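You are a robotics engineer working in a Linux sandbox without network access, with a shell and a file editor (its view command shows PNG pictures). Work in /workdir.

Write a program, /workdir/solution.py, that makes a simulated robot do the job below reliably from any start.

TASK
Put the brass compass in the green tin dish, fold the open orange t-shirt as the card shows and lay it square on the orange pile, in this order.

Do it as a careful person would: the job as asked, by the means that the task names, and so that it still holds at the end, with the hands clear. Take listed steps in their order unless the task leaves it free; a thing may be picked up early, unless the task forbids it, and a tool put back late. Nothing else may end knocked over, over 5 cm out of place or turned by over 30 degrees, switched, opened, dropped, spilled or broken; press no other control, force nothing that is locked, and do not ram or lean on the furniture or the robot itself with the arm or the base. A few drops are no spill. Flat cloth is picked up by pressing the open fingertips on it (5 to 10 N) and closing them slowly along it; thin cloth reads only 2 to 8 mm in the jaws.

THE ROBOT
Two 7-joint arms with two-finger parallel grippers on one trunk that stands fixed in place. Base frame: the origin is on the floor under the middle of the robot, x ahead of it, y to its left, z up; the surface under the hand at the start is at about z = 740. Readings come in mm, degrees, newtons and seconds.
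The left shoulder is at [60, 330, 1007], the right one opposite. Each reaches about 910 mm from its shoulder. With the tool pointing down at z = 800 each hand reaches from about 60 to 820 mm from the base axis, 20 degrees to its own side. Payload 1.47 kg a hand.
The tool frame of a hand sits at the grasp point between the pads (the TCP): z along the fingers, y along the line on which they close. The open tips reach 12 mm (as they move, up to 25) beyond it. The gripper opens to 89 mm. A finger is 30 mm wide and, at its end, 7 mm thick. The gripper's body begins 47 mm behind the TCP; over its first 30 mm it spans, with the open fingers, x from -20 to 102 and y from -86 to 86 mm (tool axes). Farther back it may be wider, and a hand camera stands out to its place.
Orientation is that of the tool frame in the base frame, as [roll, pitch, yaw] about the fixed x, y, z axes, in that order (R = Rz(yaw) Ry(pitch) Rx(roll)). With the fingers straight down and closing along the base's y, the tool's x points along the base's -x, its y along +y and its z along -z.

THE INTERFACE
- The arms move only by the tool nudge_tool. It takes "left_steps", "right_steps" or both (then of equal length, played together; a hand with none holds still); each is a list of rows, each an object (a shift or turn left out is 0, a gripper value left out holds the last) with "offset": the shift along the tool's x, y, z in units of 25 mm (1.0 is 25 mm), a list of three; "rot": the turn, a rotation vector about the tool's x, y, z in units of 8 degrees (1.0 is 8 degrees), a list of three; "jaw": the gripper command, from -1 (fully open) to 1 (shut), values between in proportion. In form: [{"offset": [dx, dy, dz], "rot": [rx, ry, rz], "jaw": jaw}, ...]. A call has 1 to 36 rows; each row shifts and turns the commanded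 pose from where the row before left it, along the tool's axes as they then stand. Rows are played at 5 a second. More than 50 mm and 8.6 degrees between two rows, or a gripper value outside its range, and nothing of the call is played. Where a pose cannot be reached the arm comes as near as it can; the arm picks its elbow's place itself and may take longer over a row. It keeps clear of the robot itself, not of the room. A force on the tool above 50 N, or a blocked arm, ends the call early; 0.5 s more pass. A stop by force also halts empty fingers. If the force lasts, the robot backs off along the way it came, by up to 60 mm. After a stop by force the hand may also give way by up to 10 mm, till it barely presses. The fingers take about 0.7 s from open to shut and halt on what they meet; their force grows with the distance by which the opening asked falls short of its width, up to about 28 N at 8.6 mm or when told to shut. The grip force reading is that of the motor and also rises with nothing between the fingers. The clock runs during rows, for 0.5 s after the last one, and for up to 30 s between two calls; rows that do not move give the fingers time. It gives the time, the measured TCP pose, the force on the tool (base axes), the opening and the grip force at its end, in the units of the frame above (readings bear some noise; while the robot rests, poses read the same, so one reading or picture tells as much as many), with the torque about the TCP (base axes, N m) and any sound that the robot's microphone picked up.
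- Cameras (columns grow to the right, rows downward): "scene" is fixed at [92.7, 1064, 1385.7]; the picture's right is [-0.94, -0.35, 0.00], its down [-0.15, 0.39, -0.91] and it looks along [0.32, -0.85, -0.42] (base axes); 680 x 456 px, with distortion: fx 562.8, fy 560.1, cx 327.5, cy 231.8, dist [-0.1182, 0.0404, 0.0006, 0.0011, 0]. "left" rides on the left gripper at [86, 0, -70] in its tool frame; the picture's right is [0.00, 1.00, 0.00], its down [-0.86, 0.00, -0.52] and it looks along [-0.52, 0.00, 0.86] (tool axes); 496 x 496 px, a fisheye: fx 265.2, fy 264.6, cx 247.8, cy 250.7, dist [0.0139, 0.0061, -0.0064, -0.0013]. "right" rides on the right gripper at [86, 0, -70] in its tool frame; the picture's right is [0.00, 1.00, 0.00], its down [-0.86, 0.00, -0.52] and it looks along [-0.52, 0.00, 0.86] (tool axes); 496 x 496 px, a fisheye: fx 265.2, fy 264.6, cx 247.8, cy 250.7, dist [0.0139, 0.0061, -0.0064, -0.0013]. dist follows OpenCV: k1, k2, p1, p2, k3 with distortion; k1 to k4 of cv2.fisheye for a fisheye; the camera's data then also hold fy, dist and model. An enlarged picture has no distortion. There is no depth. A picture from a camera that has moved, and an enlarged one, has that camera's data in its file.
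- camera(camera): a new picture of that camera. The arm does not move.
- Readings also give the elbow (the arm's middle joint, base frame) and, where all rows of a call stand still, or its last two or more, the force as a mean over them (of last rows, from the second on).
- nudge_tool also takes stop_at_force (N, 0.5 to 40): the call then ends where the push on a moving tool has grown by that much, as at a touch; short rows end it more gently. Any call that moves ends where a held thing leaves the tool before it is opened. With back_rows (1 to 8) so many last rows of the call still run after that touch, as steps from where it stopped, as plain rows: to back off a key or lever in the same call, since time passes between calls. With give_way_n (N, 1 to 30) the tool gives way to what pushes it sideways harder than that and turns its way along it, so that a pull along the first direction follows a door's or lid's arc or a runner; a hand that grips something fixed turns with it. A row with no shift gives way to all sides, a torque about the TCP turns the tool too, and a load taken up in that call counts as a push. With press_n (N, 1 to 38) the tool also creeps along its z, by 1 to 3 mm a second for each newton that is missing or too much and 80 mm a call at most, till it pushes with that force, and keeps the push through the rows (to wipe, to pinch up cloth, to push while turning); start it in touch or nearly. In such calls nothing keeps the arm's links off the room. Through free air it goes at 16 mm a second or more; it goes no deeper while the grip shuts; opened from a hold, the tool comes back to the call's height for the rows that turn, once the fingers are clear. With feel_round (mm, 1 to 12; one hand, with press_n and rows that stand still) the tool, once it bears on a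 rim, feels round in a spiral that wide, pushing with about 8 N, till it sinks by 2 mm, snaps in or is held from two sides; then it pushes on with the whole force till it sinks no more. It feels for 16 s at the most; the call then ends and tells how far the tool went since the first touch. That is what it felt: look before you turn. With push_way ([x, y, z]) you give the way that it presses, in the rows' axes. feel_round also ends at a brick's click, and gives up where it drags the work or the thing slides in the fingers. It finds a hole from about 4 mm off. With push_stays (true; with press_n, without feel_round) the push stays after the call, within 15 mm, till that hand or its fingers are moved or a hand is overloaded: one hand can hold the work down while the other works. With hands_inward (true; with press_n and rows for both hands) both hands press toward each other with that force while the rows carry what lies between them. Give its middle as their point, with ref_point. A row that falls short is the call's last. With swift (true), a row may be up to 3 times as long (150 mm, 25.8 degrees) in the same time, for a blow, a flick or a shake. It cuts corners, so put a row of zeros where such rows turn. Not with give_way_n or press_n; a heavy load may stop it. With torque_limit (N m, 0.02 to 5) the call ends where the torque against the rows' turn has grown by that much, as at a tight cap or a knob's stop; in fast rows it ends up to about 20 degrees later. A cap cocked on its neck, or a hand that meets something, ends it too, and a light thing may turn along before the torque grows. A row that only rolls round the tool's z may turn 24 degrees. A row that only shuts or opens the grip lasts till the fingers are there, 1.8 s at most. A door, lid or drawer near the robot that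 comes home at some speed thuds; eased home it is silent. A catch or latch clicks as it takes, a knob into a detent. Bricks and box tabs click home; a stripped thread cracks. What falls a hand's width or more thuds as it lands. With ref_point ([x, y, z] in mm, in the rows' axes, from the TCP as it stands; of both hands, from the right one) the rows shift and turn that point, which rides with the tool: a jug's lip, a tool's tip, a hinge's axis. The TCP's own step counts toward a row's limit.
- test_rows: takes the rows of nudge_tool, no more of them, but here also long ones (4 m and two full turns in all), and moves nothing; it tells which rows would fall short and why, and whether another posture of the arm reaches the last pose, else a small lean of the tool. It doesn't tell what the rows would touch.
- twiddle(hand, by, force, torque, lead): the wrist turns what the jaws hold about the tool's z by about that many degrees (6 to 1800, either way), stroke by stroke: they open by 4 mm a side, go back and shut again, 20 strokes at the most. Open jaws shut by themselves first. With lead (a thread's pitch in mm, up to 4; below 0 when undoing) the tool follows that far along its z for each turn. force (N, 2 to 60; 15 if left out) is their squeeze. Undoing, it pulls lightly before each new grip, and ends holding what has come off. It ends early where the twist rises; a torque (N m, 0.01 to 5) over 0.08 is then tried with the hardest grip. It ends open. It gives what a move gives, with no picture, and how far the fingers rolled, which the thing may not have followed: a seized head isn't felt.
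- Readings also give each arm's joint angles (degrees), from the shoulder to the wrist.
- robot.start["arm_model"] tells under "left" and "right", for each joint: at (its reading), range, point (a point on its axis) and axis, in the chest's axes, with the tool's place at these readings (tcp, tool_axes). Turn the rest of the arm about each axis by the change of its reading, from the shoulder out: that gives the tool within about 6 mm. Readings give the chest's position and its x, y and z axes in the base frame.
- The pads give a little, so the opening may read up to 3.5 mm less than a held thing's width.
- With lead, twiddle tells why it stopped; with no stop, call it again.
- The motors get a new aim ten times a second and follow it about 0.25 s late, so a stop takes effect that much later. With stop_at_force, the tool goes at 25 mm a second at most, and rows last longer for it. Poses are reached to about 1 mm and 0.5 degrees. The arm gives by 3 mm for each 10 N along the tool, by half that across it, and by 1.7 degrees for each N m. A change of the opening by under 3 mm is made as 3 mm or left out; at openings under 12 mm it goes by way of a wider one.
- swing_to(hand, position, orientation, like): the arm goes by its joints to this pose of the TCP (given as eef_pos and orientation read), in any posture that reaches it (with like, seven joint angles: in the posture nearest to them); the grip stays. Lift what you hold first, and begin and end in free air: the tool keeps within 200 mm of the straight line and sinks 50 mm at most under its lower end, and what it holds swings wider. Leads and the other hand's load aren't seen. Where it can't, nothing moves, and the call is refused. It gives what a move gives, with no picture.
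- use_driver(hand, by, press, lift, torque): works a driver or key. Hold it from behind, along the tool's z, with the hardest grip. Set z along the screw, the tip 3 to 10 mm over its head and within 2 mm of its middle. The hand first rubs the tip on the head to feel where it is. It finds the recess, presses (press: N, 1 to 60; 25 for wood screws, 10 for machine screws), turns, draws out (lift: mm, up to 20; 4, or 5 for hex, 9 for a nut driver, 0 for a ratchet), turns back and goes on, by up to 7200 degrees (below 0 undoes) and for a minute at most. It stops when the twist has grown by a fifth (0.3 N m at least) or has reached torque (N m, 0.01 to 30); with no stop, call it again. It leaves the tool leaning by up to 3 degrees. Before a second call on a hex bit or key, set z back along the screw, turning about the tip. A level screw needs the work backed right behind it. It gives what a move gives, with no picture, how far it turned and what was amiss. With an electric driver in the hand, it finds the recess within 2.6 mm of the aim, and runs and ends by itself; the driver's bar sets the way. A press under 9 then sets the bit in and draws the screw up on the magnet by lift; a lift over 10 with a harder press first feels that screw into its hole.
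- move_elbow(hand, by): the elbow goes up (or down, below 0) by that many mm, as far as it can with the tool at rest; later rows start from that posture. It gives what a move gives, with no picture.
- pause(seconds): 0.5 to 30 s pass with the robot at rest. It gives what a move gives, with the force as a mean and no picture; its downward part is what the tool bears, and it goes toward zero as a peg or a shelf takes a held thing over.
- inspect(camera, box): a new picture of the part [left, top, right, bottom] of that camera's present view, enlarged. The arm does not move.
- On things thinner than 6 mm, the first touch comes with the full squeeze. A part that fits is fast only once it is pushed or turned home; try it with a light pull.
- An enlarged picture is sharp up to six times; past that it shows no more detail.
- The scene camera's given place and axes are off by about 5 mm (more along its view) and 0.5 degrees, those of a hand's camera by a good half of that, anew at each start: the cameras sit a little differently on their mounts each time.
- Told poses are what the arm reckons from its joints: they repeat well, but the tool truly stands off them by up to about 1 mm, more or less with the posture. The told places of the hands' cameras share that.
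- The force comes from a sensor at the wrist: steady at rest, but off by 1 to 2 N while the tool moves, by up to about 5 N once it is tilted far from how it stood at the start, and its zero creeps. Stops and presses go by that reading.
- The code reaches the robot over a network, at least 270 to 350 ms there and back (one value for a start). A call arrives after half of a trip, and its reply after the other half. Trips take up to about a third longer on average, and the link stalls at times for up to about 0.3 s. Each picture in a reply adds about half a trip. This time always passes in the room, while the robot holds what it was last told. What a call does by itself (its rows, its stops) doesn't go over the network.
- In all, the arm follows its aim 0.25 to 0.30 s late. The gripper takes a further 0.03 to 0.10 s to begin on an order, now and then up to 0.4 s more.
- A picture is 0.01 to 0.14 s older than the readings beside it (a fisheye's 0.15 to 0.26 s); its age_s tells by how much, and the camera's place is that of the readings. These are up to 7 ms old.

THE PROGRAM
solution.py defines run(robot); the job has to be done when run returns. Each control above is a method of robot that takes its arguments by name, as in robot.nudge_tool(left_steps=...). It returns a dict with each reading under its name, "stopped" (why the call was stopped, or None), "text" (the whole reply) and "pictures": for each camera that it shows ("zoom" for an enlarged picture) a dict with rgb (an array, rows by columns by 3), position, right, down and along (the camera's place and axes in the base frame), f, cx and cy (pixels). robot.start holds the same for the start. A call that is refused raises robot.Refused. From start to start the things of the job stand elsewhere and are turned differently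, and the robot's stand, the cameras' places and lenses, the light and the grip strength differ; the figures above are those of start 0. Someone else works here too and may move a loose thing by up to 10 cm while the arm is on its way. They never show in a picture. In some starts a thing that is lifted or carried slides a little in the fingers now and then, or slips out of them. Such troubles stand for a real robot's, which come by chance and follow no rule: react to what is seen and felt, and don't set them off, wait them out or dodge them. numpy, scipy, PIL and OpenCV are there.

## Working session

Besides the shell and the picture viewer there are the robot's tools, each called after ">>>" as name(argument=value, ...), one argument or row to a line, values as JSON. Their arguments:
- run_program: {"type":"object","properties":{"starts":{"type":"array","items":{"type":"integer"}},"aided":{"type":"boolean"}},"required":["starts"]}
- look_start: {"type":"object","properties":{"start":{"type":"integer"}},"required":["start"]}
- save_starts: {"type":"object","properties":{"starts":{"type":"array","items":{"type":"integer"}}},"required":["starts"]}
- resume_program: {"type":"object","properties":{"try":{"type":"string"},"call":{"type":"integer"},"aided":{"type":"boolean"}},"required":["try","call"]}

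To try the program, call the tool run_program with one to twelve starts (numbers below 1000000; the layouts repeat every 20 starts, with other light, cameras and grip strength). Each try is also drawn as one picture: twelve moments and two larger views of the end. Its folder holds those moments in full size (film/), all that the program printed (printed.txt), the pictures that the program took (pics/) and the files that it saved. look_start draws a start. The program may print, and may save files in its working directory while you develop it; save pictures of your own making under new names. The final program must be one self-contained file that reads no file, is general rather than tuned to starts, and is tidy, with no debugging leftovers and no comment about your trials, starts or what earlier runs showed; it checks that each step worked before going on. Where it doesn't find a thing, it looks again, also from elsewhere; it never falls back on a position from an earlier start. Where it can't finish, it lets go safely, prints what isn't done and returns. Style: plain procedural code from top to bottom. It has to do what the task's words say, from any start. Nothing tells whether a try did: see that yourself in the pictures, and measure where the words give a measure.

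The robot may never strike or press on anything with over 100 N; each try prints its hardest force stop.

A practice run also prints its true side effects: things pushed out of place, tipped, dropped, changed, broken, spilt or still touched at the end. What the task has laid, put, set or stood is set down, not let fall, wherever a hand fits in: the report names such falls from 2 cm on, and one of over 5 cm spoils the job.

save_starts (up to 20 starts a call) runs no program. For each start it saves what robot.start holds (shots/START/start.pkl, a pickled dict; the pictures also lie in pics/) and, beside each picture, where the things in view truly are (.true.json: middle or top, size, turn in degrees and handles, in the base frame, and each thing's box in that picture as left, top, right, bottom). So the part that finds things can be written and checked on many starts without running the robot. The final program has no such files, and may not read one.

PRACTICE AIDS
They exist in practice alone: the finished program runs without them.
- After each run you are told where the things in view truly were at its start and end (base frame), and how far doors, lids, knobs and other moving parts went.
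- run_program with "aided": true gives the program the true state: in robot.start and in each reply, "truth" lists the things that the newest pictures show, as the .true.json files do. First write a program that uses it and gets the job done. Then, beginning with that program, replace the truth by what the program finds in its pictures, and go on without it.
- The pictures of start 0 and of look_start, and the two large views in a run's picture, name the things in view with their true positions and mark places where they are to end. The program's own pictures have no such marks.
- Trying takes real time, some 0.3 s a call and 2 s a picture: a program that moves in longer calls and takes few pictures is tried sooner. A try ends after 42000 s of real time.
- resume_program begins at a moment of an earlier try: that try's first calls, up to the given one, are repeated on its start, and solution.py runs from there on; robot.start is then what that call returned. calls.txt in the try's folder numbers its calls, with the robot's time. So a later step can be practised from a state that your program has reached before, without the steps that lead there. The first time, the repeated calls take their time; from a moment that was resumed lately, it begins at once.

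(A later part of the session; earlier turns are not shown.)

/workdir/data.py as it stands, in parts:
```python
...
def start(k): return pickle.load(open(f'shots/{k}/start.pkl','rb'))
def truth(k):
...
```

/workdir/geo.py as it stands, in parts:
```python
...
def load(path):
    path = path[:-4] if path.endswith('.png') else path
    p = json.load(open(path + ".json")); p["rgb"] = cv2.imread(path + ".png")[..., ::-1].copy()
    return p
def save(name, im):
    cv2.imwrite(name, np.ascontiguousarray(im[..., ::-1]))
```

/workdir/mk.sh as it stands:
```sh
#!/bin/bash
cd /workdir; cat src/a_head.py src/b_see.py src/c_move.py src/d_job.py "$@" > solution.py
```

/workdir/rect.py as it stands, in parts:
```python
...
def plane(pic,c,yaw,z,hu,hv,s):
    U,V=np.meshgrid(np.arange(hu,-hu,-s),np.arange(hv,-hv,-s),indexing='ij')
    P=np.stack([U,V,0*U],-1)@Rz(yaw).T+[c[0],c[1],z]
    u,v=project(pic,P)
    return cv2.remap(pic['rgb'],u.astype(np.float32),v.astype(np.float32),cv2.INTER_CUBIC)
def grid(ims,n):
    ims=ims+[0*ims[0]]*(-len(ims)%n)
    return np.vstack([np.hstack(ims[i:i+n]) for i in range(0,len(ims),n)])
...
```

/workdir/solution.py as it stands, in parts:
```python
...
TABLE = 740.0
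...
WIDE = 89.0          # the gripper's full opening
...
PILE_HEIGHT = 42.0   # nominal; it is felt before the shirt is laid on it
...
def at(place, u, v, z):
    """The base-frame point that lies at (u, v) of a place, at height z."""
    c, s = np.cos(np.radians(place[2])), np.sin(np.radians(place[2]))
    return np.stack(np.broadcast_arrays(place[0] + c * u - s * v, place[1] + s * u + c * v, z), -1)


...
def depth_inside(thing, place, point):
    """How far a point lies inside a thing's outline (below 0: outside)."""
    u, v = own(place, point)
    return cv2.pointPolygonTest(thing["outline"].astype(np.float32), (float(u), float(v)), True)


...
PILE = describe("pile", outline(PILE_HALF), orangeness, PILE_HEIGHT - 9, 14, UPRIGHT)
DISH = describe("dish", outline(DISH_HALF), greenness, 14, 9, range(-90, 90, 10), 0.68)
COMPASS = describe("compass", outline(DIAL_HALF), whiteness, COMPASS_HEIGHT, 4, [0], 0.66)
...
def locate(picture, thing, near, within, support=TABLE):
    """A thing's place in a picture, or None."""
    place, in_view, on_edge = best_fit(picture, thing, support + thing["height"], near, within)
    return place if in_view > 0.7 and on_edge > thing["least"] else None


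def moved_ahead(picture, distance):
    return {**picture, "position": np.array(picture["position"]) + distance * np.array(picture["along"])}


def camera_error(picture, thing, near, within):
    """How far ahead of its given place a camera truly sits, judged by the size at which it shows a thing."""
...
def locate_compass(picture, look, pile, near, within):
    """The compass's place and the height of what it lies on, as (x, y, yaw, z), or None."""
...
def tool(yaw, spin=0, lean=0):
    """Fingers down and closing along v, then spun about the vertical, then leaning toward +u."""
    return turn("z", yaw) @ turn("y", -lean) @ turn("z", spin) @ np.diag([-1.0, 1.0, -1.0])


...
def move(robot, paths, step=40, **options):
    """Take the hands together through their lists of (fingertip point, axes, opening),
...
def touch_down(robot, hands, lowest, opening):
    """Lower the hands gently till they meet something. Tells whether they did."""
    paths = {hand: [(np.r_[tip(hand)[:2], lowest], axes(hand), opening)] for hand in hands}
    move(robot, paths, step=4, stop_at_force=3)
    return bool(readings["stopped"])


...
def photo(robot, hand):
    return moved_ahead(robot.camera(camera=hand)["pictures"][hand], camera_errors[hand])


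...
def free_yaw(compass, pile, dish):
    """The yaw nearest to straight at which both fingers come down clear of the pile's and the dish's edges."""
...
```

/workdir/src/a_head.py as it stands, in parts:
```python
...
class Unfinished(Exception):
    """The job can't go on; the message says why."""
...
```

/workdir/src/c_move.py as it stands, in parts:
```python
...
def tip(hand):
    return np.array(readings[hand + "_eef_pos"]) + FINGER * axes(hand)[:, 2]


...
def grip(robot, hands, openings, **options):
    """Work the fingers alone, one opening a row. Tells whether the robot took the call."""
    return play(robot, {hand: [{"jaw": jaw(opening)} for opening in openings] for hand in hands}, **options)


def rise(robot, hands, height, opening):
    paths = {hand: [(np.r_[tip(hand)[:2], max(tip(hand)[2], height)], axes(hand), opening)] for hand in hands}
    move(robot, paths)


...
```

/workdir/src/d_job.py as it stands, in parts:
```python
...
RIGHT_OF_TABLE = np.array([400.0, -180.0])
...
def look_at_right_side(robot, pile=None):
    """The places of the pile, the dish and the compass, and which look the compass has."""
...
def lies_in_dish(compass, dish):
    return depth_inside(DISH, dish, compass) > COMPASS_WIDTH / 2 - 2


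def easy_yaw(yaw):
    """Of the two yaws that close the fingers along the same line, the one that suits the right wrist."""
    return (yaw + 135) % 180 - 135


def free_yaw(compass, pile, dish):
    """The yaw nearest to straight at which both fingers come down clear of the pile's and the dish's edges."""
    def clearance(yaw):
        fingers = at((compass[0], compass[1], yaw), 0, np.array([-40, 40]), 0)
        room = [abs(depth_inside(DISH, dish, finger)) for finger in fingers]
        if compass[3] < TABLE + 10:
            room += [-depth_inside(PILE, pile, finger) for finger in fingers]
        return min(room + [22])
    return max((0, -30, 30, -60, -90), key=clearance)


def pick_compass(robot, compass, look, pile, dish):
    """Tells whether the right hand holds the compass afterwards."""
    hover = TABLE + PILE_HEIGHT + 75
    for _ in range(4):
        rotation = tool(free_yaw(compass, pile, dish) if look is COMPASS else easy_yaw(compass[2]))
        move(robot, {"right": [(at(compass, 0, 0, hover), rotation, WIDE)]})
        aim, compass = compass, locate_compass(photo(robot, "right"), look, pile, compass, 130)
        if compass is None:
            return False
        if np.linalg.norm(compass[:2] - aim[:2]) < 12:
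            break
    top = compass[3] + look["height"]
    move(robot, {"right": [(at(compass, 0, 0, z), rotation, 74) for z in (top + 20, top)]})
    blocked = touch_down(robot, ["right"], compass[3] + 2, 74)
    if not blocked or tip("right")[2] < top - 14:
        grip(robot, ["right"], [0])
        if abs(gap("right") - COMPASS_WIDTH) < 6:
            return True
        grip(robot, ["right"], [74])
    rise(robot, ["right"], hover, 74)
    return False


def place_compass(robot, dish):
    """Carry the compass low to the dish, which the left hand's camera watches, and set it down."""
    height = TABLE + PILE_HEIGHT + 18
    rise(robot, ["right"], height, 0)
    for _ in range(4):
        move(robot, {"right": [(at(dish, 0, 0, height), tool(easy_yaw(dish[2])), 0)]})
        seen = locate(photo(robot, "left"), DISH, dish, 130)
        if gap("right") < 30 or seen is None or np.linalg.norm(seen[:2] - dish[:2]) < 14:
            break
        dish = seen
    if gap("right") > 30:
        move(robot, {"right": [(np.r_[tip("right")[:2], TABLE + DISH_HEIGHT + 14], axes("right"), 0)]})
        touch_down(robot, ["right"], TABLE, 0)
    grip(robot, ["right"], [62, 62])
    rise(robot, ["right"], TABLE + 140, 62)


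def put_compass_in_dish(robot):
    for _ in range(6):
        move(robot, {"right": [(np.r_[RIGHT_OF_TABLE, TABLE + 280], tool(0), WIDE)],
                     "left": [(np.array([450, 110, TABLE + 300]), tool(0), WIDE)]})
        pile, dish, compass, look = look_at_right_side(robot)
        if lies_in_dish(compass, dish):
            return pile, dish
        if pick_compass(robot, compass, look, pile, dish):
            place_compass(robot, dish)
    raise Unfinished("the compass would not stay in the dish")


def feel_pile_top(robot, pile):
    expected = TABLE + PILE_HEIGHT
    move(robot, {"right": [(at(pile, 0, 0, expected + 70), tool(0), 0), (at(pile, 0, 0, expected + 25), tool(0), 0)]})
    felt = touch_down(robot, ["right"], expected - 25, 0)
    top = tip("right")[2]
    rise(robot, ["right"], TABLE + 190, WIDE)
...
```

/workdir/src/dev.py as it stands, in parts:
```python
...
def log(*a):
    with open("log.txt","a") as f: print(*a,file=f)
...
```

View /workdir/runs/022_start1038/film.png

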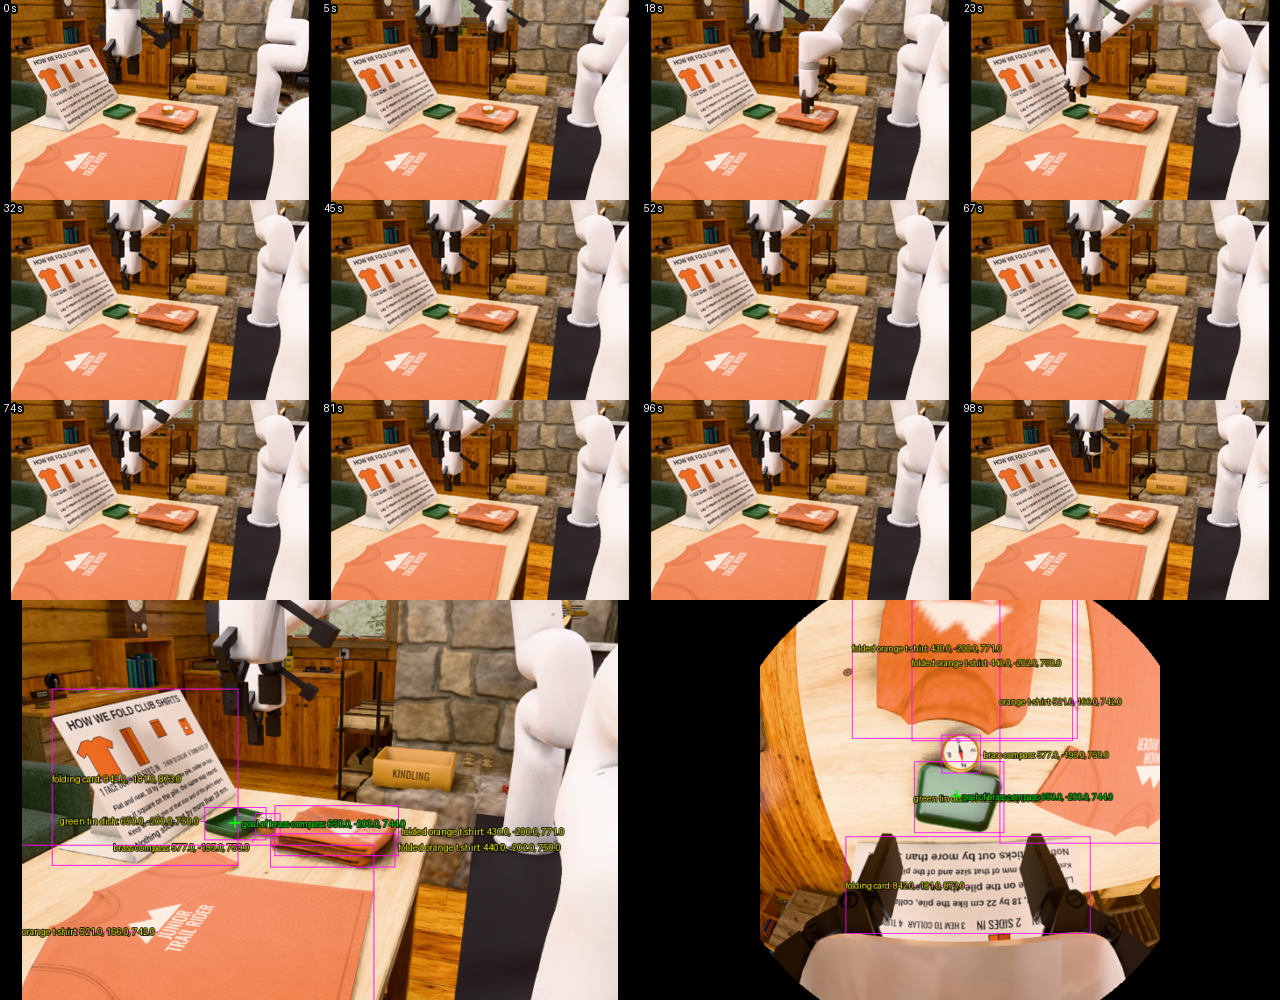

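View /workdir/runs/022_start1038/pics/025_right.png

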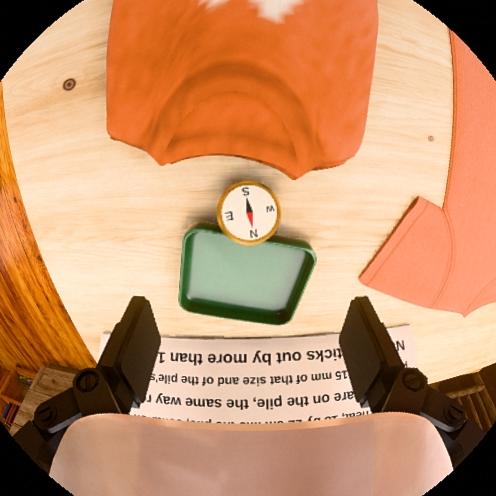

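```bash
cd /workdir && cp solution.py old/solution_022.py && cat > t20.py <<'E'
import sys,warnings; warnings.simplefilter('ignore')
from rect import *
import solution as S
d='runs/022_start1038/pics/'
e=S.camera_error(load(d+'002_right.png'),S.PILE,*S.PILE_AREA); print('err',e)
P=S.moved_ahead(load(d+'022_right.png'),e)
pile=S.locate(P,S.PILE,*S.PILE_AREA); dish=S.locate(P,S.DISH,*S.DISH_AREA); c=S.locate_compass(P,S.COMPASS,pile,0.4*pile+0.6*dish,290)
print(pile,dish,c)
if c is not None: print('yaw',S.free_yaw(c,pile,dish))
Q=S.moved_ahead(load(d+'025_right.png'),e); print(Q['position'],Q['right'],S.locate_compass(Q,S.COMPASS,pile,c,130))
im=[plane(p,[590,-200],0,758,120,120,.4) for p in (P,Q)]
save('view/a.jpg',grid(im,2))
E
python t20.py; python fin.py 22; python meas.py 22 | tail -15
```

```text
err -4
[ 432.16671615 -197.60955229   -6.30117646] [ 653.48304774 -199.5875565   -11.22954249] [ 5.81973407e+02 -1.94483102e+02  5.39075907e-01  7.42000000e+02]
yaw 0
[ 494.712  -194.0096  955.2116] [0.0028, 1.0, 0.0045] [ 578.59591994 -192.54891476    3.12480854  742.        ]
start | median edge L R far near | max L R far near | size W L (median) W L (max) | pile L R far near
1036   94   84  102  116 |  100   85  114  116 |  178  218  186  230 |   92   88   96  116 | out 12
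1037   87   91  101  114 |   93  100  112  116 |  178  214  194  228 |   90   90   97  114 | out 12
1038   86   80   84  112 |   88   82   91  114 |  166  196  170  205 |   92   87   99  112 | out 7
1039   88   88  102  125 |   96   92  114  130 |  176  228  188  243 |   90   88   98  118 | out 11
1040   84   96  108  111 |   86  106  118  112 |  180  218  192  230 |   86   93   98  112 | out 10
1041   87   86  104  121 |   98   92  117  126 |  173  226  189  244 |   88   92  100  114 | out 12
1042   94   78   98  110 |  104   82  110  114 |  172  208  185  224 |   96   85  100  107 | out 12
1043   88   85  104  107 |   99  102  118  110 |  173  212  200  228 |   92   88   99  109 | out 16
1044   88   88  110  110 |   92   94  122  119 |  176  220  186  241 |   88   91  100  110 | out 12
1045   92   83  102  113 |  102   92  114  114 |  176  214  194  228 |   92   89   99  109 | out 12
1046   92   89  108  110 |  100   94  122  112 |  182  219  194  233 |   90   88   98  112 | out 13
1047   86   90   99  118 |   94   96  110  121 |  176  218  190  230 |   92   90   94  116 | out 10
mean   89   87  102  114 |   96   93  113  117 |  176  216  189  230 |   91   89   98  112 |
start  L80  R80   L0   R0 L-80 R-80 Wcol Wfol farL farR farM nrL  nrR  pr_u pr_v  ang  top
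1036  101  -85   94  -85   90  -82  186  172  110   99   96 -116 -118  -53   10  0.8    0
1037   92  -96   86  -91   85  -82  188  166  100  100   94 -110 -114  -53   -1 -5.8    0
1038   72  -60   86  -80   85  -77  132  162   80   76   81 -110 -110  -58    6  0.8    0
1039   93  -92   89  -94   86  -84  186  171  102  104   96 -120 -128  -52    5 -1.2    0
1040   86 -106   83  -96   84  -88  192  172  113  109  104 -106 -110  -43   -1 -5.0    0
1041   98  -92   89  -86   82  -84  190  166  109  106  100 -120 -128  -50    3  2.5    0
1042  106  -82   96  -80   90  -76  188  167  102   96   96 -116 -109  -53   14  2.2    0
1043  100 -102   90  -87   83  -80  203  163  108  102  100 -107 -112  -50    5 -0.5    0
1044   92  -93   88  -87   84  -84  184  167  112  108  104 -107 -116  -45    2  0.2    0
1045  100  -94   95  -85   88  -82  194  169  104  100   96 -115 -118  -53    4  0.0    0
1046   98  -94   92  -89   88  -83  192  170  112  106  103 -108 -110  -45    5 -1.0    0
1047   92  -96   86  -91   82  -83  188  165   96   96   94 -118 -120  -57    0  0.2    0
mean   94  -91   90  -88   86  -82  185  168  104  100   97 -113 -116  -51    4 -0.6    0
sd    8.5 11.2  4.0  4.7  2.9  3.1 16.6  3.3  8.8  8.3  6.0  5.1  6.3  4.5  4.2  2.4  0.0
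```

View /workdir/view/a.jpg

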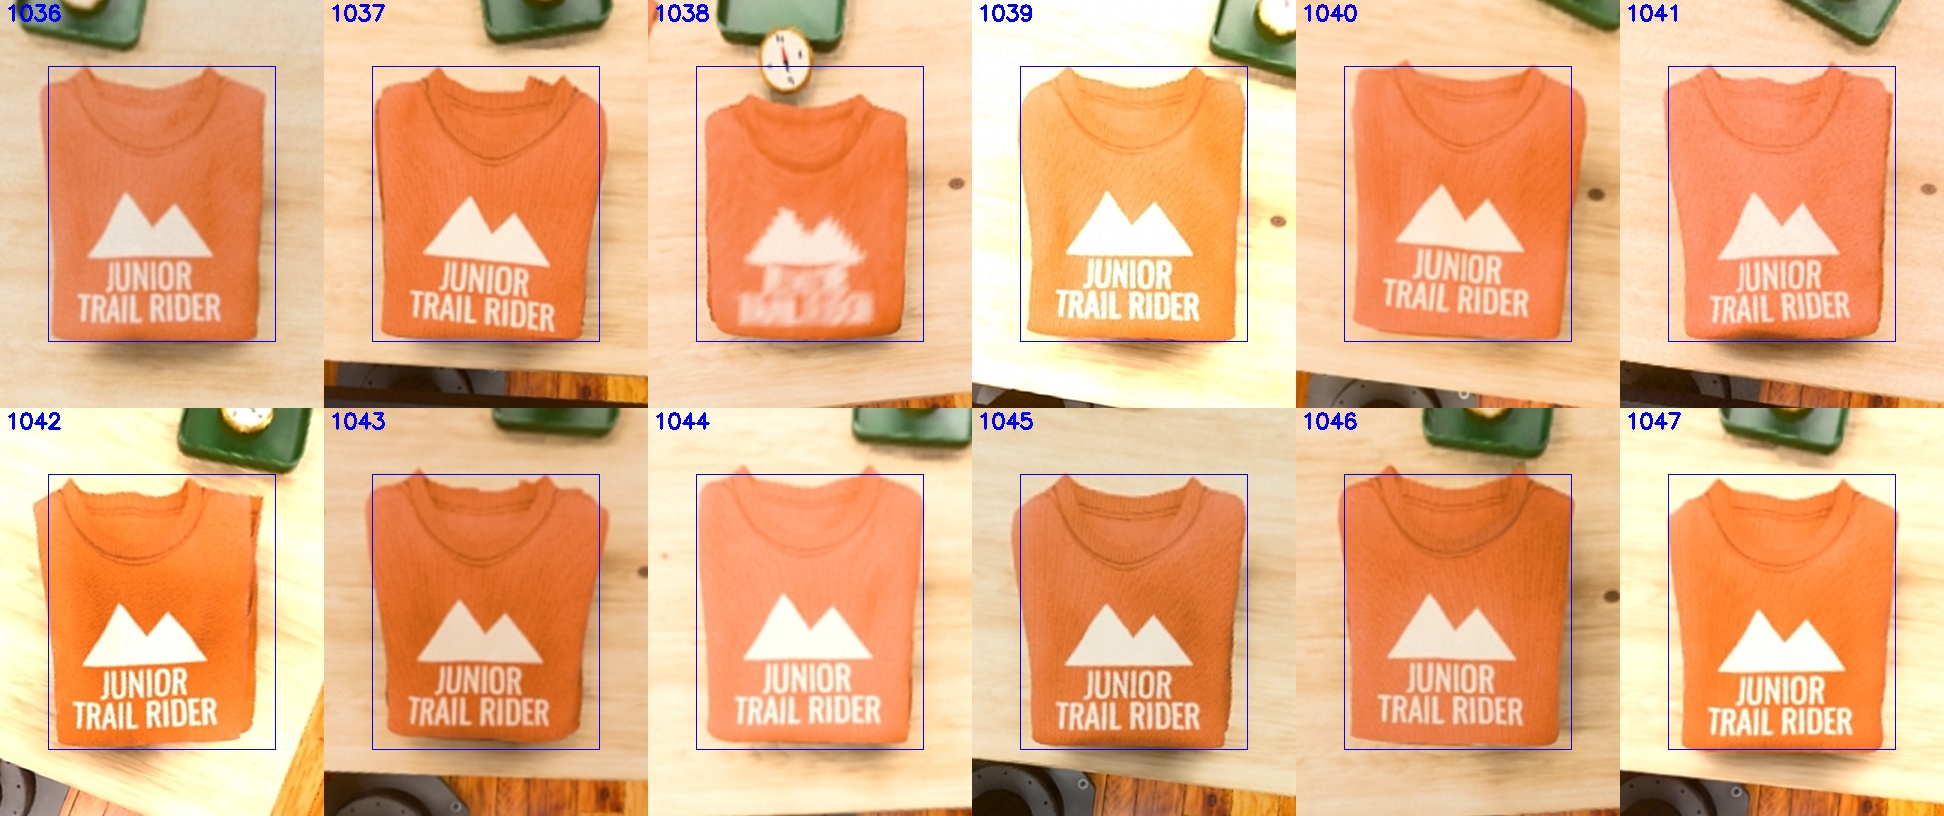

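```bash
cd /workdir && python - <<'E'
import json
for t in json.load(open('shots/18/pics/000_scene.true.json'))['things']:
    if t['name']!='orange t-shirt': print(t)
E
grep -n -i -B2 -A12 "place_compass" runs/014_start61/log.txt | cut -c1-220 | head -50
```

```text
{'name': 'brass compass', 'centre': [426.0, -194.0, 791.0], 'size': [50.0, 50.0, 19.0], 'yaw': -72.0, 'tilt': 0, 'foot_top_z': [782.0, 801.0], 'box': [274, 299, 311, 324]}
{'name': 'compass dish', 'top': [647.0, -200.0, 744.0], 'size': [114.0, 94.0], 'yaw': -102.0}
{'name': 'folded orange t-shirt', 'centre': [431.0, -200.0, 771.0], 'size': [189.0, 229.0, 21.0], 'yaw': -96.0, 'tilt': 0, 'foot_top_z': [761.0, 782.0], 'box': [214, 295, 382, 362]}
{'name': 'folded orange t-shirt', 'centre': [441.0, -202.0, 750.0], 'size': [189.0, 229.0, 21.0], 'yaw': -99.0, 'tilt': 0, 'foot_top_z': [738.0, 762.0], 'box': [218, 317, 383, 374]}
{'name': 'green tin dish', 'centre': [647.0, -200.0, 750.0], 'size': [120.0, 100.0, 20.0], 'yaw': -102.0, 'tilt': 0, 'foot_top_z': [740.0, 760.0], 'box': [400, 303, 480, 347]}
14-9 put_compass_in_dish/pick_compass/grip t=14.7 real=60 | l [ 450  110 1064] [180   0 180] F[0 0 0] gap 88.8 g 0 | r [ 356 -210  808] [180   0 180] F[0 0 0] gap 48.8 g 22 right joints allow a turn about the tool's z of
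15-10 rise/move/move t=15.7 real=65 | l [ 450  110 1064] [180   0 180] F[0 0 0] gap 88.8 g 0 | r [ 355 -210  825] [180   0 180] F[ 0  0 -1] gap 48.8 g 22 right joints allow a turn about the tool's z of: [360.0, -20.0]
16:11 place_compass/move/move t=17.5 real=72 | l [ 450  110 1064] [180   0 180] F[0 0 0] gap 88.8 g 0 | r [ 510 -229  826] [-180    0  165] F[0 0 0] gap 0.0 g 14 right joints allow a turn about the tool's z of: [360.0, -
17:12 put_compass_in_dish/place_compass/photo camera {'camera': 'left'}
18-   locate dish [ 599.7 -246.7  -24.8]
19:13 put_compass_in_dish/place_compass/grip t=19.6 real=82 | l [ 450  110 1065] [180   0 180] F[0 0 0] gap 88.8 g 0 | r [ 510 -229  826] [180   0 165] F[0 0 0] gap 62.0 g 0 right joints allow a turn about the tool's z o
20-14 rise/move/move t=20.8 real=86 | l [ 450  110 1065] [180   0 180] F[0 0 0] gap 88.8 g 0 | r [ 510 -230  905] [180   0 165] F[0 0 0] gap 62.0 g 0 right joints allow a turn about the tool's z of: [330.0, -20.0]
21-15 put_compass_in_dish/move/move t=22.6 real=91 | l [ 450  110 1064] [180   0 180] F[ 0  0 -1] gap 88.8 g 0 | r [ 401 -179 1045] [ 180    0 -180] F[0 0 0] gap 88.8 g 0 left joints allow a turn about the tool's z of: [
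22-16 look_at_right_side/views/photo camera {'camera': 'right'}
23-   locate pile [ 360.4 -212.5    8.3]
24-   locate dish [ 592.8 -240.5  -22.7]
25-   locate compass [ 404.1 -217.8    0.7]
26-17 pick_compass/move/move t=25.5 real=105 | l [ 450  110 1065] [180   0 180] F[0 0 0] gap 88.8 g 0 | r [ 404 -218  882] [ 180    0 -180] F[0 0 0] gap 88.8 g 0 right joints allow a turn about the tool's z of: [360.0, -
27-18 put_compass_in_dish/pick_compass/photo camera {'camera': 'right'}
28-   locate compass [ 405.7 -218.5   -0.7]
29-19 pick_compass/move/move t=27.5 real=114 | l [ 450  110 1064] [180   0 180] F[0 0 0] gap 88.8 g 0 | r [ 406 -219  826] [-180    0  180] F[0 0 0] gap 74.0 g 0 right joints allow a turn about the tool's z of: [340.0, -
30-20 touch_down/move/move t=29.4 real=120 | l [ 450  110 1064] [180   0 180] F[0 0 0] gap 88.8 g 0 | r [ 406 -218  809] [-180    0  180] F[0 0 0] gap 74.0 g 0 right joints allow a turn about the tool's z of: [330.0, -10
31-21 put_compass_in_dish/pick_compass/grip t=31.3 real=129 | l [ 450  110 1065] [180   0 180] F[0 0 0] gap 88.8 g 0 | r [ 406 -218  809] [-180    0  180] F[0 0 1] gap 48.8 g 22 right joints allow a turn about the tool's
32-22 rise/move/move t=32.3 real=136 | l [ 450  110 1065] [180   0 180] F[0 0 0] gap 88.8 g 0 | r [ 406 -219  825] [-180    0  180] F[ 0  0 -1] gap 48.8 g 21 right joints allow a turn about the tool's z of: [340.0, -10.0
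33:23 place_compass/move/move t=34.3 real=145 | l [ 450  110 1065] [180   0 180] F[0 0 0] gap 88.8 g 0 | r [ 593 -241  823] [180   0 157] F[ 0  0 -1] gap 48.8 g 22 right joints allow a turn about the tool's z of: [360.0,
34:24 put_compass_in_dish/place_compass/photo camera {'camera': 'left'}
35-   locate dish None
36:25 place_compass/move/move t=35.8 real=154 | l [ 450  110 1065] [180   0 180] F[0 0 0] gap 88.8 g 0 | r [ 593 -241  800] [-180    0  157] F[ 0  0 -1] gap 48.8 g 22 right joints allow a turn about the tool's z of: [360
37-26 touch_down/move/move t=38.5 real=165 | l [ 450  110 1065] [180   0 180] F[0 0 0] gap 88.8 g 0 | r [ 594 -241  771] [180   0 157] F[0 0 0] gap 48.8 g 22 right joints allow a turn about the tool's z of: [360.0, -60.0
38:27 put_compass_in_dish/place_compass/grip t=39.9 real=171 | l [ 450  110 1065] [180   0 180] F[0 0 0] gap 88.8 g 0 | r [ 593 -240  771] [180   0 157] F[0 0 0] gap 62.0 g 0 right joints allow a turn about the tool's z 
39-28 rise/move/move t=41.5 real=177 | l [ 450  110 1065] [180   0 180] F[0 0 0] gap 88.8 g 0 | r [ 592 -241  905] [-180    0  157] F[0 0 0] gap 62.0 g 0 right joints allow a turn about the tool's z of: [360.0, -30.0]
40-29 put_compass_in_dish/move/move t=44.5 real=188 | l [ 450  110 1065] [180   0 180] F[0 0 0] gap 88.8 g 0 | r [ 401 -179 1044] [ 180    0 -180] F[0 0 0] gap 88.8 g 0 left joints allow a turn about the tool's z of: [20
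41-30 look_at_right_side/views/photo camera {'camera': 'right'}
42-   locate pile [ 360.5 -212.8    8.2]
43-   locate dish [ 592.7 -241.   -22.9]
44-   locate compass None
45-   locate compass [ 589.5 -242.5   -1.2]
46-31 feel_pile_top/move/move t=48.9 real=206 | l [ 450  110 1065] [180   0 180] F[0 0 0] gap 88.8 g 0 | r [ 360 -214  831] [-180    0 -180] F[0 0 0] gap 0.0 g 18 right joints allow a turn about the tool's z of: [360.0, 
47-32 touch_down/move/move t=51.6 real=218 | l [ 450  110 1065] [180   0 180] F[0 0 0] gap 88.8 g 0 | r [ 361 -213  804] [-180    0 -180] F[-1  0  1] gap 0.0 g 17 right joints allow a turn about the tool's z of: [360.0, 
48-33 rise/move/move t=53.2 real=229 | l [ 450  110 1065] [180   0 180] F[0 0 0] gap 88.8 g 0 | r [ 361 -213  955] [-180    0  180] F[0 0 0] gap 88.8 g 0 right joints allow a turn about the tool's z of: [360.0, -80.0]
49-34 fold_and_stack/fold_sides/take_stance t=57.9 real=243 | l [ 450  110 1065] [180   0 180] F[0 0 0] gap 88.8 g 0 | r [ 351 -140  975] [-180    0    0] F[0 0 0] gap 88.8 g 0
50-35 views/move/move t=59.4 real=248 | l [ 420  210 1080] [-180    0  180] F[0 0 0] gap 88.8 g 0 | r [ 351 -140  975] [-180    0    0] F[0 0 0] gap 88.8 g 0 left joints allow a turn about the tool's z of: [10.0, -360.0]
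```

```bash
cd /workdir && cat > exp/c1.py <<'E'
def feel_pile_top(robot,pile): raise Unfinished("dev: stop after the compass")
E
./mk.sh src/dev.py exp/c1.py && python -c "import solution"
```

```text
(no output)
```

>>> resume_program(
  try="022_start1038",
  call=16,
  aided=true,
)

```text
start 1038: the program ran to its end; ended at 120 s after 48 calls; force stops 0; side effects: brass compass was let fall 3 cm into its place; picture: runs/023_start1038/film.png
truly, at the start (base frame, mm): brass compass middle [426.0, -194.0, 791.0], turned -72.0 degrees; compass dish top [647.0, -200.0, 744.0], turned -102.0 degrees; orange t-shirt middle [521.0, 166.0, 742.0], its own corners (two of the hem, then the upper outer ends) [[271.0, 303.0, 742.0], [312.0, -28.0, 742.0], [666.0, -71.0, 743.0], [604.0, 431.0, 743.0]], the middle of its top edge [722.0, 191.0, 742.0], 100% lying open; folded orange t-shirt middle [431.0, -200.0, 771.0], turned -96.0 degrees; folded orange t-shirt middle [441.0, -202.0, 750.0], turned -99.0 degrees; green tin dish middle [647.0, -200.0, 750.0], turned -102.0 degrees
truly, at the end (base frame, mm): brass compass middle [576.0, -195.0, 759.0], turned -81.0 degrees; compass dish top [650.0, -200.0, 744.0], turned -102.0 degrees; orange t-shirt middle [521.0, 166.0, 742.0], its own corners (two of the hem, then the upper outer ends) [[271.0, 303.0, 742.0], [312.0, -28.0, 742.0], [666.0, -71.0, 743.0], [604.0, 431.0, 743.0]], the middle of its top edge [722.0, 191.0, 742.0], 100% lying open; green tin dish middle [650.0, -200.0, 750.0], turned -102.0 degrees; folded orange t-shirt middle [430.0, -200.0, 771.0], turned -96.0 degrees; folded orange t-shirt middle [440.0, -202.0, 750.0], turned -99.0 degrees; folding card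 middle [842.0, -181.0, 873.0], turned -88.0 degrees
Not done: put the compass in the dish; fold the t-shirt and lay it square on the pile (the compass would not stay in the dish).
```

```bash
cd /workdir && sed -e 's/| l \[[^|]*|/|/' -e 's/ right joints allow.*\]//' runs/023_start1038/log.txt | cut -c1-230 | sed -n 1,30p; ls runs/023_start1038/pics/*.true.json 2>/dev/null | head -2
```

```text
1 get_ready/get_ready/take_stance t=26.8 real=4 | r [ 399 -180 1045] [ 180    0 -180] F[ 0  0 -1] gap 62.2 g 0
2 get_ready/get_ready/photo camera {'camera': 'right'}
3 get_ready/get_ready/take_stance t=30.4 real=13 | r [ 400 -180 1045] [ 180    0 -180] F[0 0 0] gap 62.2 g 0
4 get_ready/get_ready/photo camera {'camera': 'left'}
   CAMERA {'left': -2, 'right': -4}
5 run/put_compass_in_dish/move t=34.3 real=24 | r [ 400 -180 1045] [ 180    0 -180] F[0 0 0] gap 88.8 g 0
6 look_at_right_side/views/photo camera {'camera': 'right'}
   locate pile [ 432.1 -197.5   -6.2]
   locate dish [ 653.6 -199.3  -11.1]
   locate compass None
   locate compass None
   locate compass [ 550.7 -192.     1.3]
   locate compass [ 5.817e+02 -1.940e+02 -5.000e-01]
7 put_compass_in_dish/pick_compass/move t=38.6 real=36 | r [ 582 -195  882] [-180    0  180] F[0 0 0] gap 88.8 g 0
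8 put_compass_in_dish/pick_compass/photo camera {'camera': 'right'}
   locate compass None
   locate compass [ 579.2 -193.2    1. ]
9 put_compass_in_dish/pick_compass/move t=41.3 real=44 | r [ 579 -193  786] [ 180    0 -180] F[0 0 0] gap 74.0 g 0
10 pick_compass/touch_down/move t=43.1 real=49 | r [ 580 -193  778] [-180    0 -180] F[0 0 1] gap 74.0 g 0 stopped in row 5 (right hand): the force on the tool changed by as much as was asked; the commanded pose now l
11 pick_compass/rise/move t=44.5 real=53 | r [ 579 -193  882] [ 180    0 -180] F[0 0 0] gap 74.0 g 0
12 run/put_compass_in_dish/move t=46.8 real=61 | r [ 400 -180 1044] [-180    0 -180] F[0 0 0] gap 88.8 g 0
13 look_at_right_side/views/photo camera {'camera': 'right'}
   locate pile [ 431.6 -197.5   -6.3]
   locate dish [ 652.8 -199.1  -11.3]
   locate compass None
   locate compass None
   locate compass [ 549.3 -192.    -2.3]
   locate compass [ 581.2 -193.9   -1.8]
14 put_compass_in_dish/pick_compass/move t=52.2 real=75 | r [ 580 -194  882] [-180    0 -180] F[0 0 0] gap 88.8 g 0
15 put_compass_in_dish/pick_compass/photo camera {'camera': 'right'}
```

```bash
cd /workdir && python - <<'E'
p='src/d_job.py'; s=open(p).read()
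old=s[s.index("def free_yaw("):s.index("    blocked = touch_down(robot, [\"right\"], compass[3] + 2, 74)")]
new='''def finger_room(place, compass, pile, dish):
    """How far the fingers, coming down at a place, stay from the dish's rim and the pile's edge."""
    room = []
    for side in (1, -1):
        sweep = [at(place, u, side * v, 0) for u in (-15, 0, 15) for v in (26, 45)]
        depths = [depth_inside(DISH, dish, point) for point in sweep]
        room.append(max(min(depths) - 5, -max(depths)))
        if compass[3] < TABLE + 10:
            room += [-depth_inside(PILE, pile, point) for point in sweep]
    return min(room)


def grip_place(compass, look, pile, dish, misses):
    """Where to grip the compass: with room for the fingers, and else centred and straight.
    After each miss the next best place is taken."""
    choices = []
    for yaw in range(-135, 31, 15) if look is COMPASS else [easy_yaw(compass[2])]:
        for shift in (0, -5, 5, -9, 9):
            place = np.r_[at((compass[0], compass[1], yaw), shift, 0, 0)[:2], yaw]
            room = min(finger_room(place, compass, pile, dish), 12)
            choices.append((abs(shift) / 3 + abs(yaw) / 100 - room, place))
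    choices.sort(key=lambda choice: choice[0])
    return choices[misses % len(choices)][1]


def pick_compass(robot, compass, look, pile, dish, misses):
    """Tells whether the right hand holds the compass afterwards."""
    hover = TABLE + PILE_HEIGHT + 75
    place = grip_place(compass, look, pile, dish, misses)
    for _ in range(4):
        move(robot, {"right": [(at(place, 0, 0, hover), tool(place[2]), WIDE)]})
        aim, compass = compass, locate_compass(photo(robot, "right"), look, pile, compass, 130)
        if compass is None:
            return False
        place = grip_place(compass, look, pile, dish, misses)
        if np.linalg.norm(compass[:2] - aim[:2]) < 12:
            break
    top = compass[3] + look["height"]
    move(robot, {"right": [(at(place, 0, 0, z), tool(place[2]), 74) for z in (top + 35, top + 8)]})
'''
s=s.replace(old,new)
s=s.replace("height = TABLE + PILE_HEIGHT + 18\n","height = TABLE + PILE_HEIGHT + 10\n")
old=s[s.index("def put_compass_in_dish("):s.index("def feel_pile_top(")]
new='''def put_compass_in_dish(robot):
    misses = 0
    for _ in range(8):
        move(robot, {"right": [(np.r_[RIGHT_OF_TABLE, TABLE + 280], tool(0), WIDE)],
                     "left": [(np.array([450, 110, TABLE + 300]), tool(0), WIDE)]})
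        pile, dish, compass, look = look_at_right_side(robot)
        if lies_in_dish(compass, dish):
            return pile, dish
        if pick_compass(robot, compass, look, pile, dish, misses):
            place_compass(robot, dish)
            misses = 0
        else:
            misses += 1
    raise Unfinished("the compass could not be brought into the dish")


'''
s=s.replace(old,new); open(p,'w').write(s)
E
./mk.sh src/dev.py exp/c1.py && python - <<'E'
import solution as S,numpy as np,time
t=time.time()
for m in range(5): print(S.grip_place(np.array([579.2,-193.2,1,742]),S.COMPASS,np.array([432.1,-197.5,-6.2]),np.array([653.6,-199.3,-11.1]),m), S.grip_place(np.array([426,-193.2,1,782]),S.COMPASS,np.array([432.1,-197.5,-6.2]),np.array([653.6,-199.3,-11.1]),m))
print((time.time()-t)/10)
E
```

```text
[ 570.50666756 -190.87062859  -15.        ] [ 426.  -193.2    0. ]
[ 574.37037087 -191.90590477  -15.        ] [ 426.  -193.2  -15. ]
[ 570.2 -193.2    0. ] [ 426.  -193.2   15. ]
[ 579.2 -193.2  -15. ] [ 426.  -193.2  -30. ]
[ 574.2 -193.2    0. ] [ 426.  -193.2   30. ]
0.033597040176391604
```

>>> resume_program(
  try="022_start1038",
  call=16,
  aided=true,
)

```text
start 1038: the program ran to its end; ended at 76 s after 29 calls; force stops 0; side effects: none; picture: runs/024_start1038/film.png
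truly, at the start (base frame, mm): brass compass middle [426.0, -194.0, 791.0], turned -72.0 degrees; compass dish top [647.0, -200.0, 744.0], turned -102.0 degrees; orange t-shirt middle [521.0, 166.0, 742.0], its own corners (two of the hem, then the upper outer ends) [[271.0, 303.0, 742.0], [312.0, -28.0, 742.0], [666.0, -71.0, 743.0], [604.0, 431.0, 743.0]], the middle of its top edge [722.0, 191.0, 742.0], 100% lying open; folded orange t-shirt middle [431.0, -200.0, 771.0], turned -96.0 degrees; folded orange t-shirt middle [441.0, -202.0, 750.0], turned -99.0 degrees; green tin dish middle [647.0, -200.0, 750.0], turned -102.0 degrees
truly, at the end (base frame, mm): brass compass middle [660.0, -198.0, 753.0], turned -56.0 degrees; compass dish top [649.0, -200.0, 744.0], turned -102.0 degrees; orange t-shirt middle [521.0, 166.0, 742.0], its own corners (two of the hem, then the upper outer ends) [[271.0, 303.0, 742.0], [312.0, -28.0, 742.0], [666.0, -71.0, 743.0], [604.0, 431.0, 743.0]], the middle of its top edge [722.0, 191.0, 742.0], 100% lying open; folded orange t-shirt middle [429.0, -199.0, 771.0], turned -96.0 degrees; folded orange t-shirt middle [439.0, -202.0, 750.0], turned -99.0 degrees; green tin dish middle [649.0, -200.0, 750.0], turned -102.0 degrees
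Not done: fold the t-shirt and lay it square on the pile (dev: stop after the compass).
```

```bash
cd /workdir && cat > exp/c2.py <<'E'
def feel_pile_top(robot,pile): raise Unfinished("dev: stop after the compass")
OPT={}
def variant(robot,k): OPT["k"]=k
_place=place_compass
def place_compass(robot,dish):
    if OPT.get("done"): 
        t=robot.truth["brass compass"]; log("   BEFORE PLACE",t["centre"],t.get("tilt")); return _place(robot,dish)
    OPT["done"]=1; h=TABLE+PILE_HEIGHT+10
    pile=max([t for t in robot.start["truth"] if t["name"]=="folded orange t-shirt"],key=lambda t:t["centre"][2]); P=np.r_[pile["centre"][:2],pile["yaw"]+90]
    kind,d=[("rim",-22),("rim",-15),("rim",-8),("rim",-3),("rim",3),("rim",8),("rim",15),("pile",-6),("pile",-12),("pile",-20),("pile",-30),("rim",-30)][OPT["k"]%12]
    a=tip("right").copy(); b=np.r_[dish[:2],0]; pts=a+np.linspace(0,1,400)[:,None]*(b-a)
    p=next(q for q in pts if (depth_inside(DISH,dish,q)>d if kind=="rim" else depth_inside(PILE,P,q)<d))
    rise(robot,["right"],h,0); move(robot,{"right":[(np.r_[p[:2],h],tool(0),0)]}); grip(robot,["right"],[62,62]); rise(robot,["right"],TABLE+140,62)
    photo(robot,"right"); t=robot.truth["brass compass"]; log("VARIANT",kind,d,"landed",t["centre"],"tilt",t.get("tilt"),"depth dish %.0f pile %.0f"%(depth_inside(DISH,dish,t["centre"]),depth_inside(PILE,P,t["centre"])))
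_check2=look_at_right_side
def look_at_right_side(robot,pile=None):
    r=_check2(robot,pile); t=robot.truth["brass compass"]; log("   LOOK",np.round(r[2]),r[3] is COMPASS,"true",t["centre"],t.get("tilt")); return r
E
./mk.sh src/dev.py exp/c2.py && python -c "import solution"
```

```text
(no output)
```

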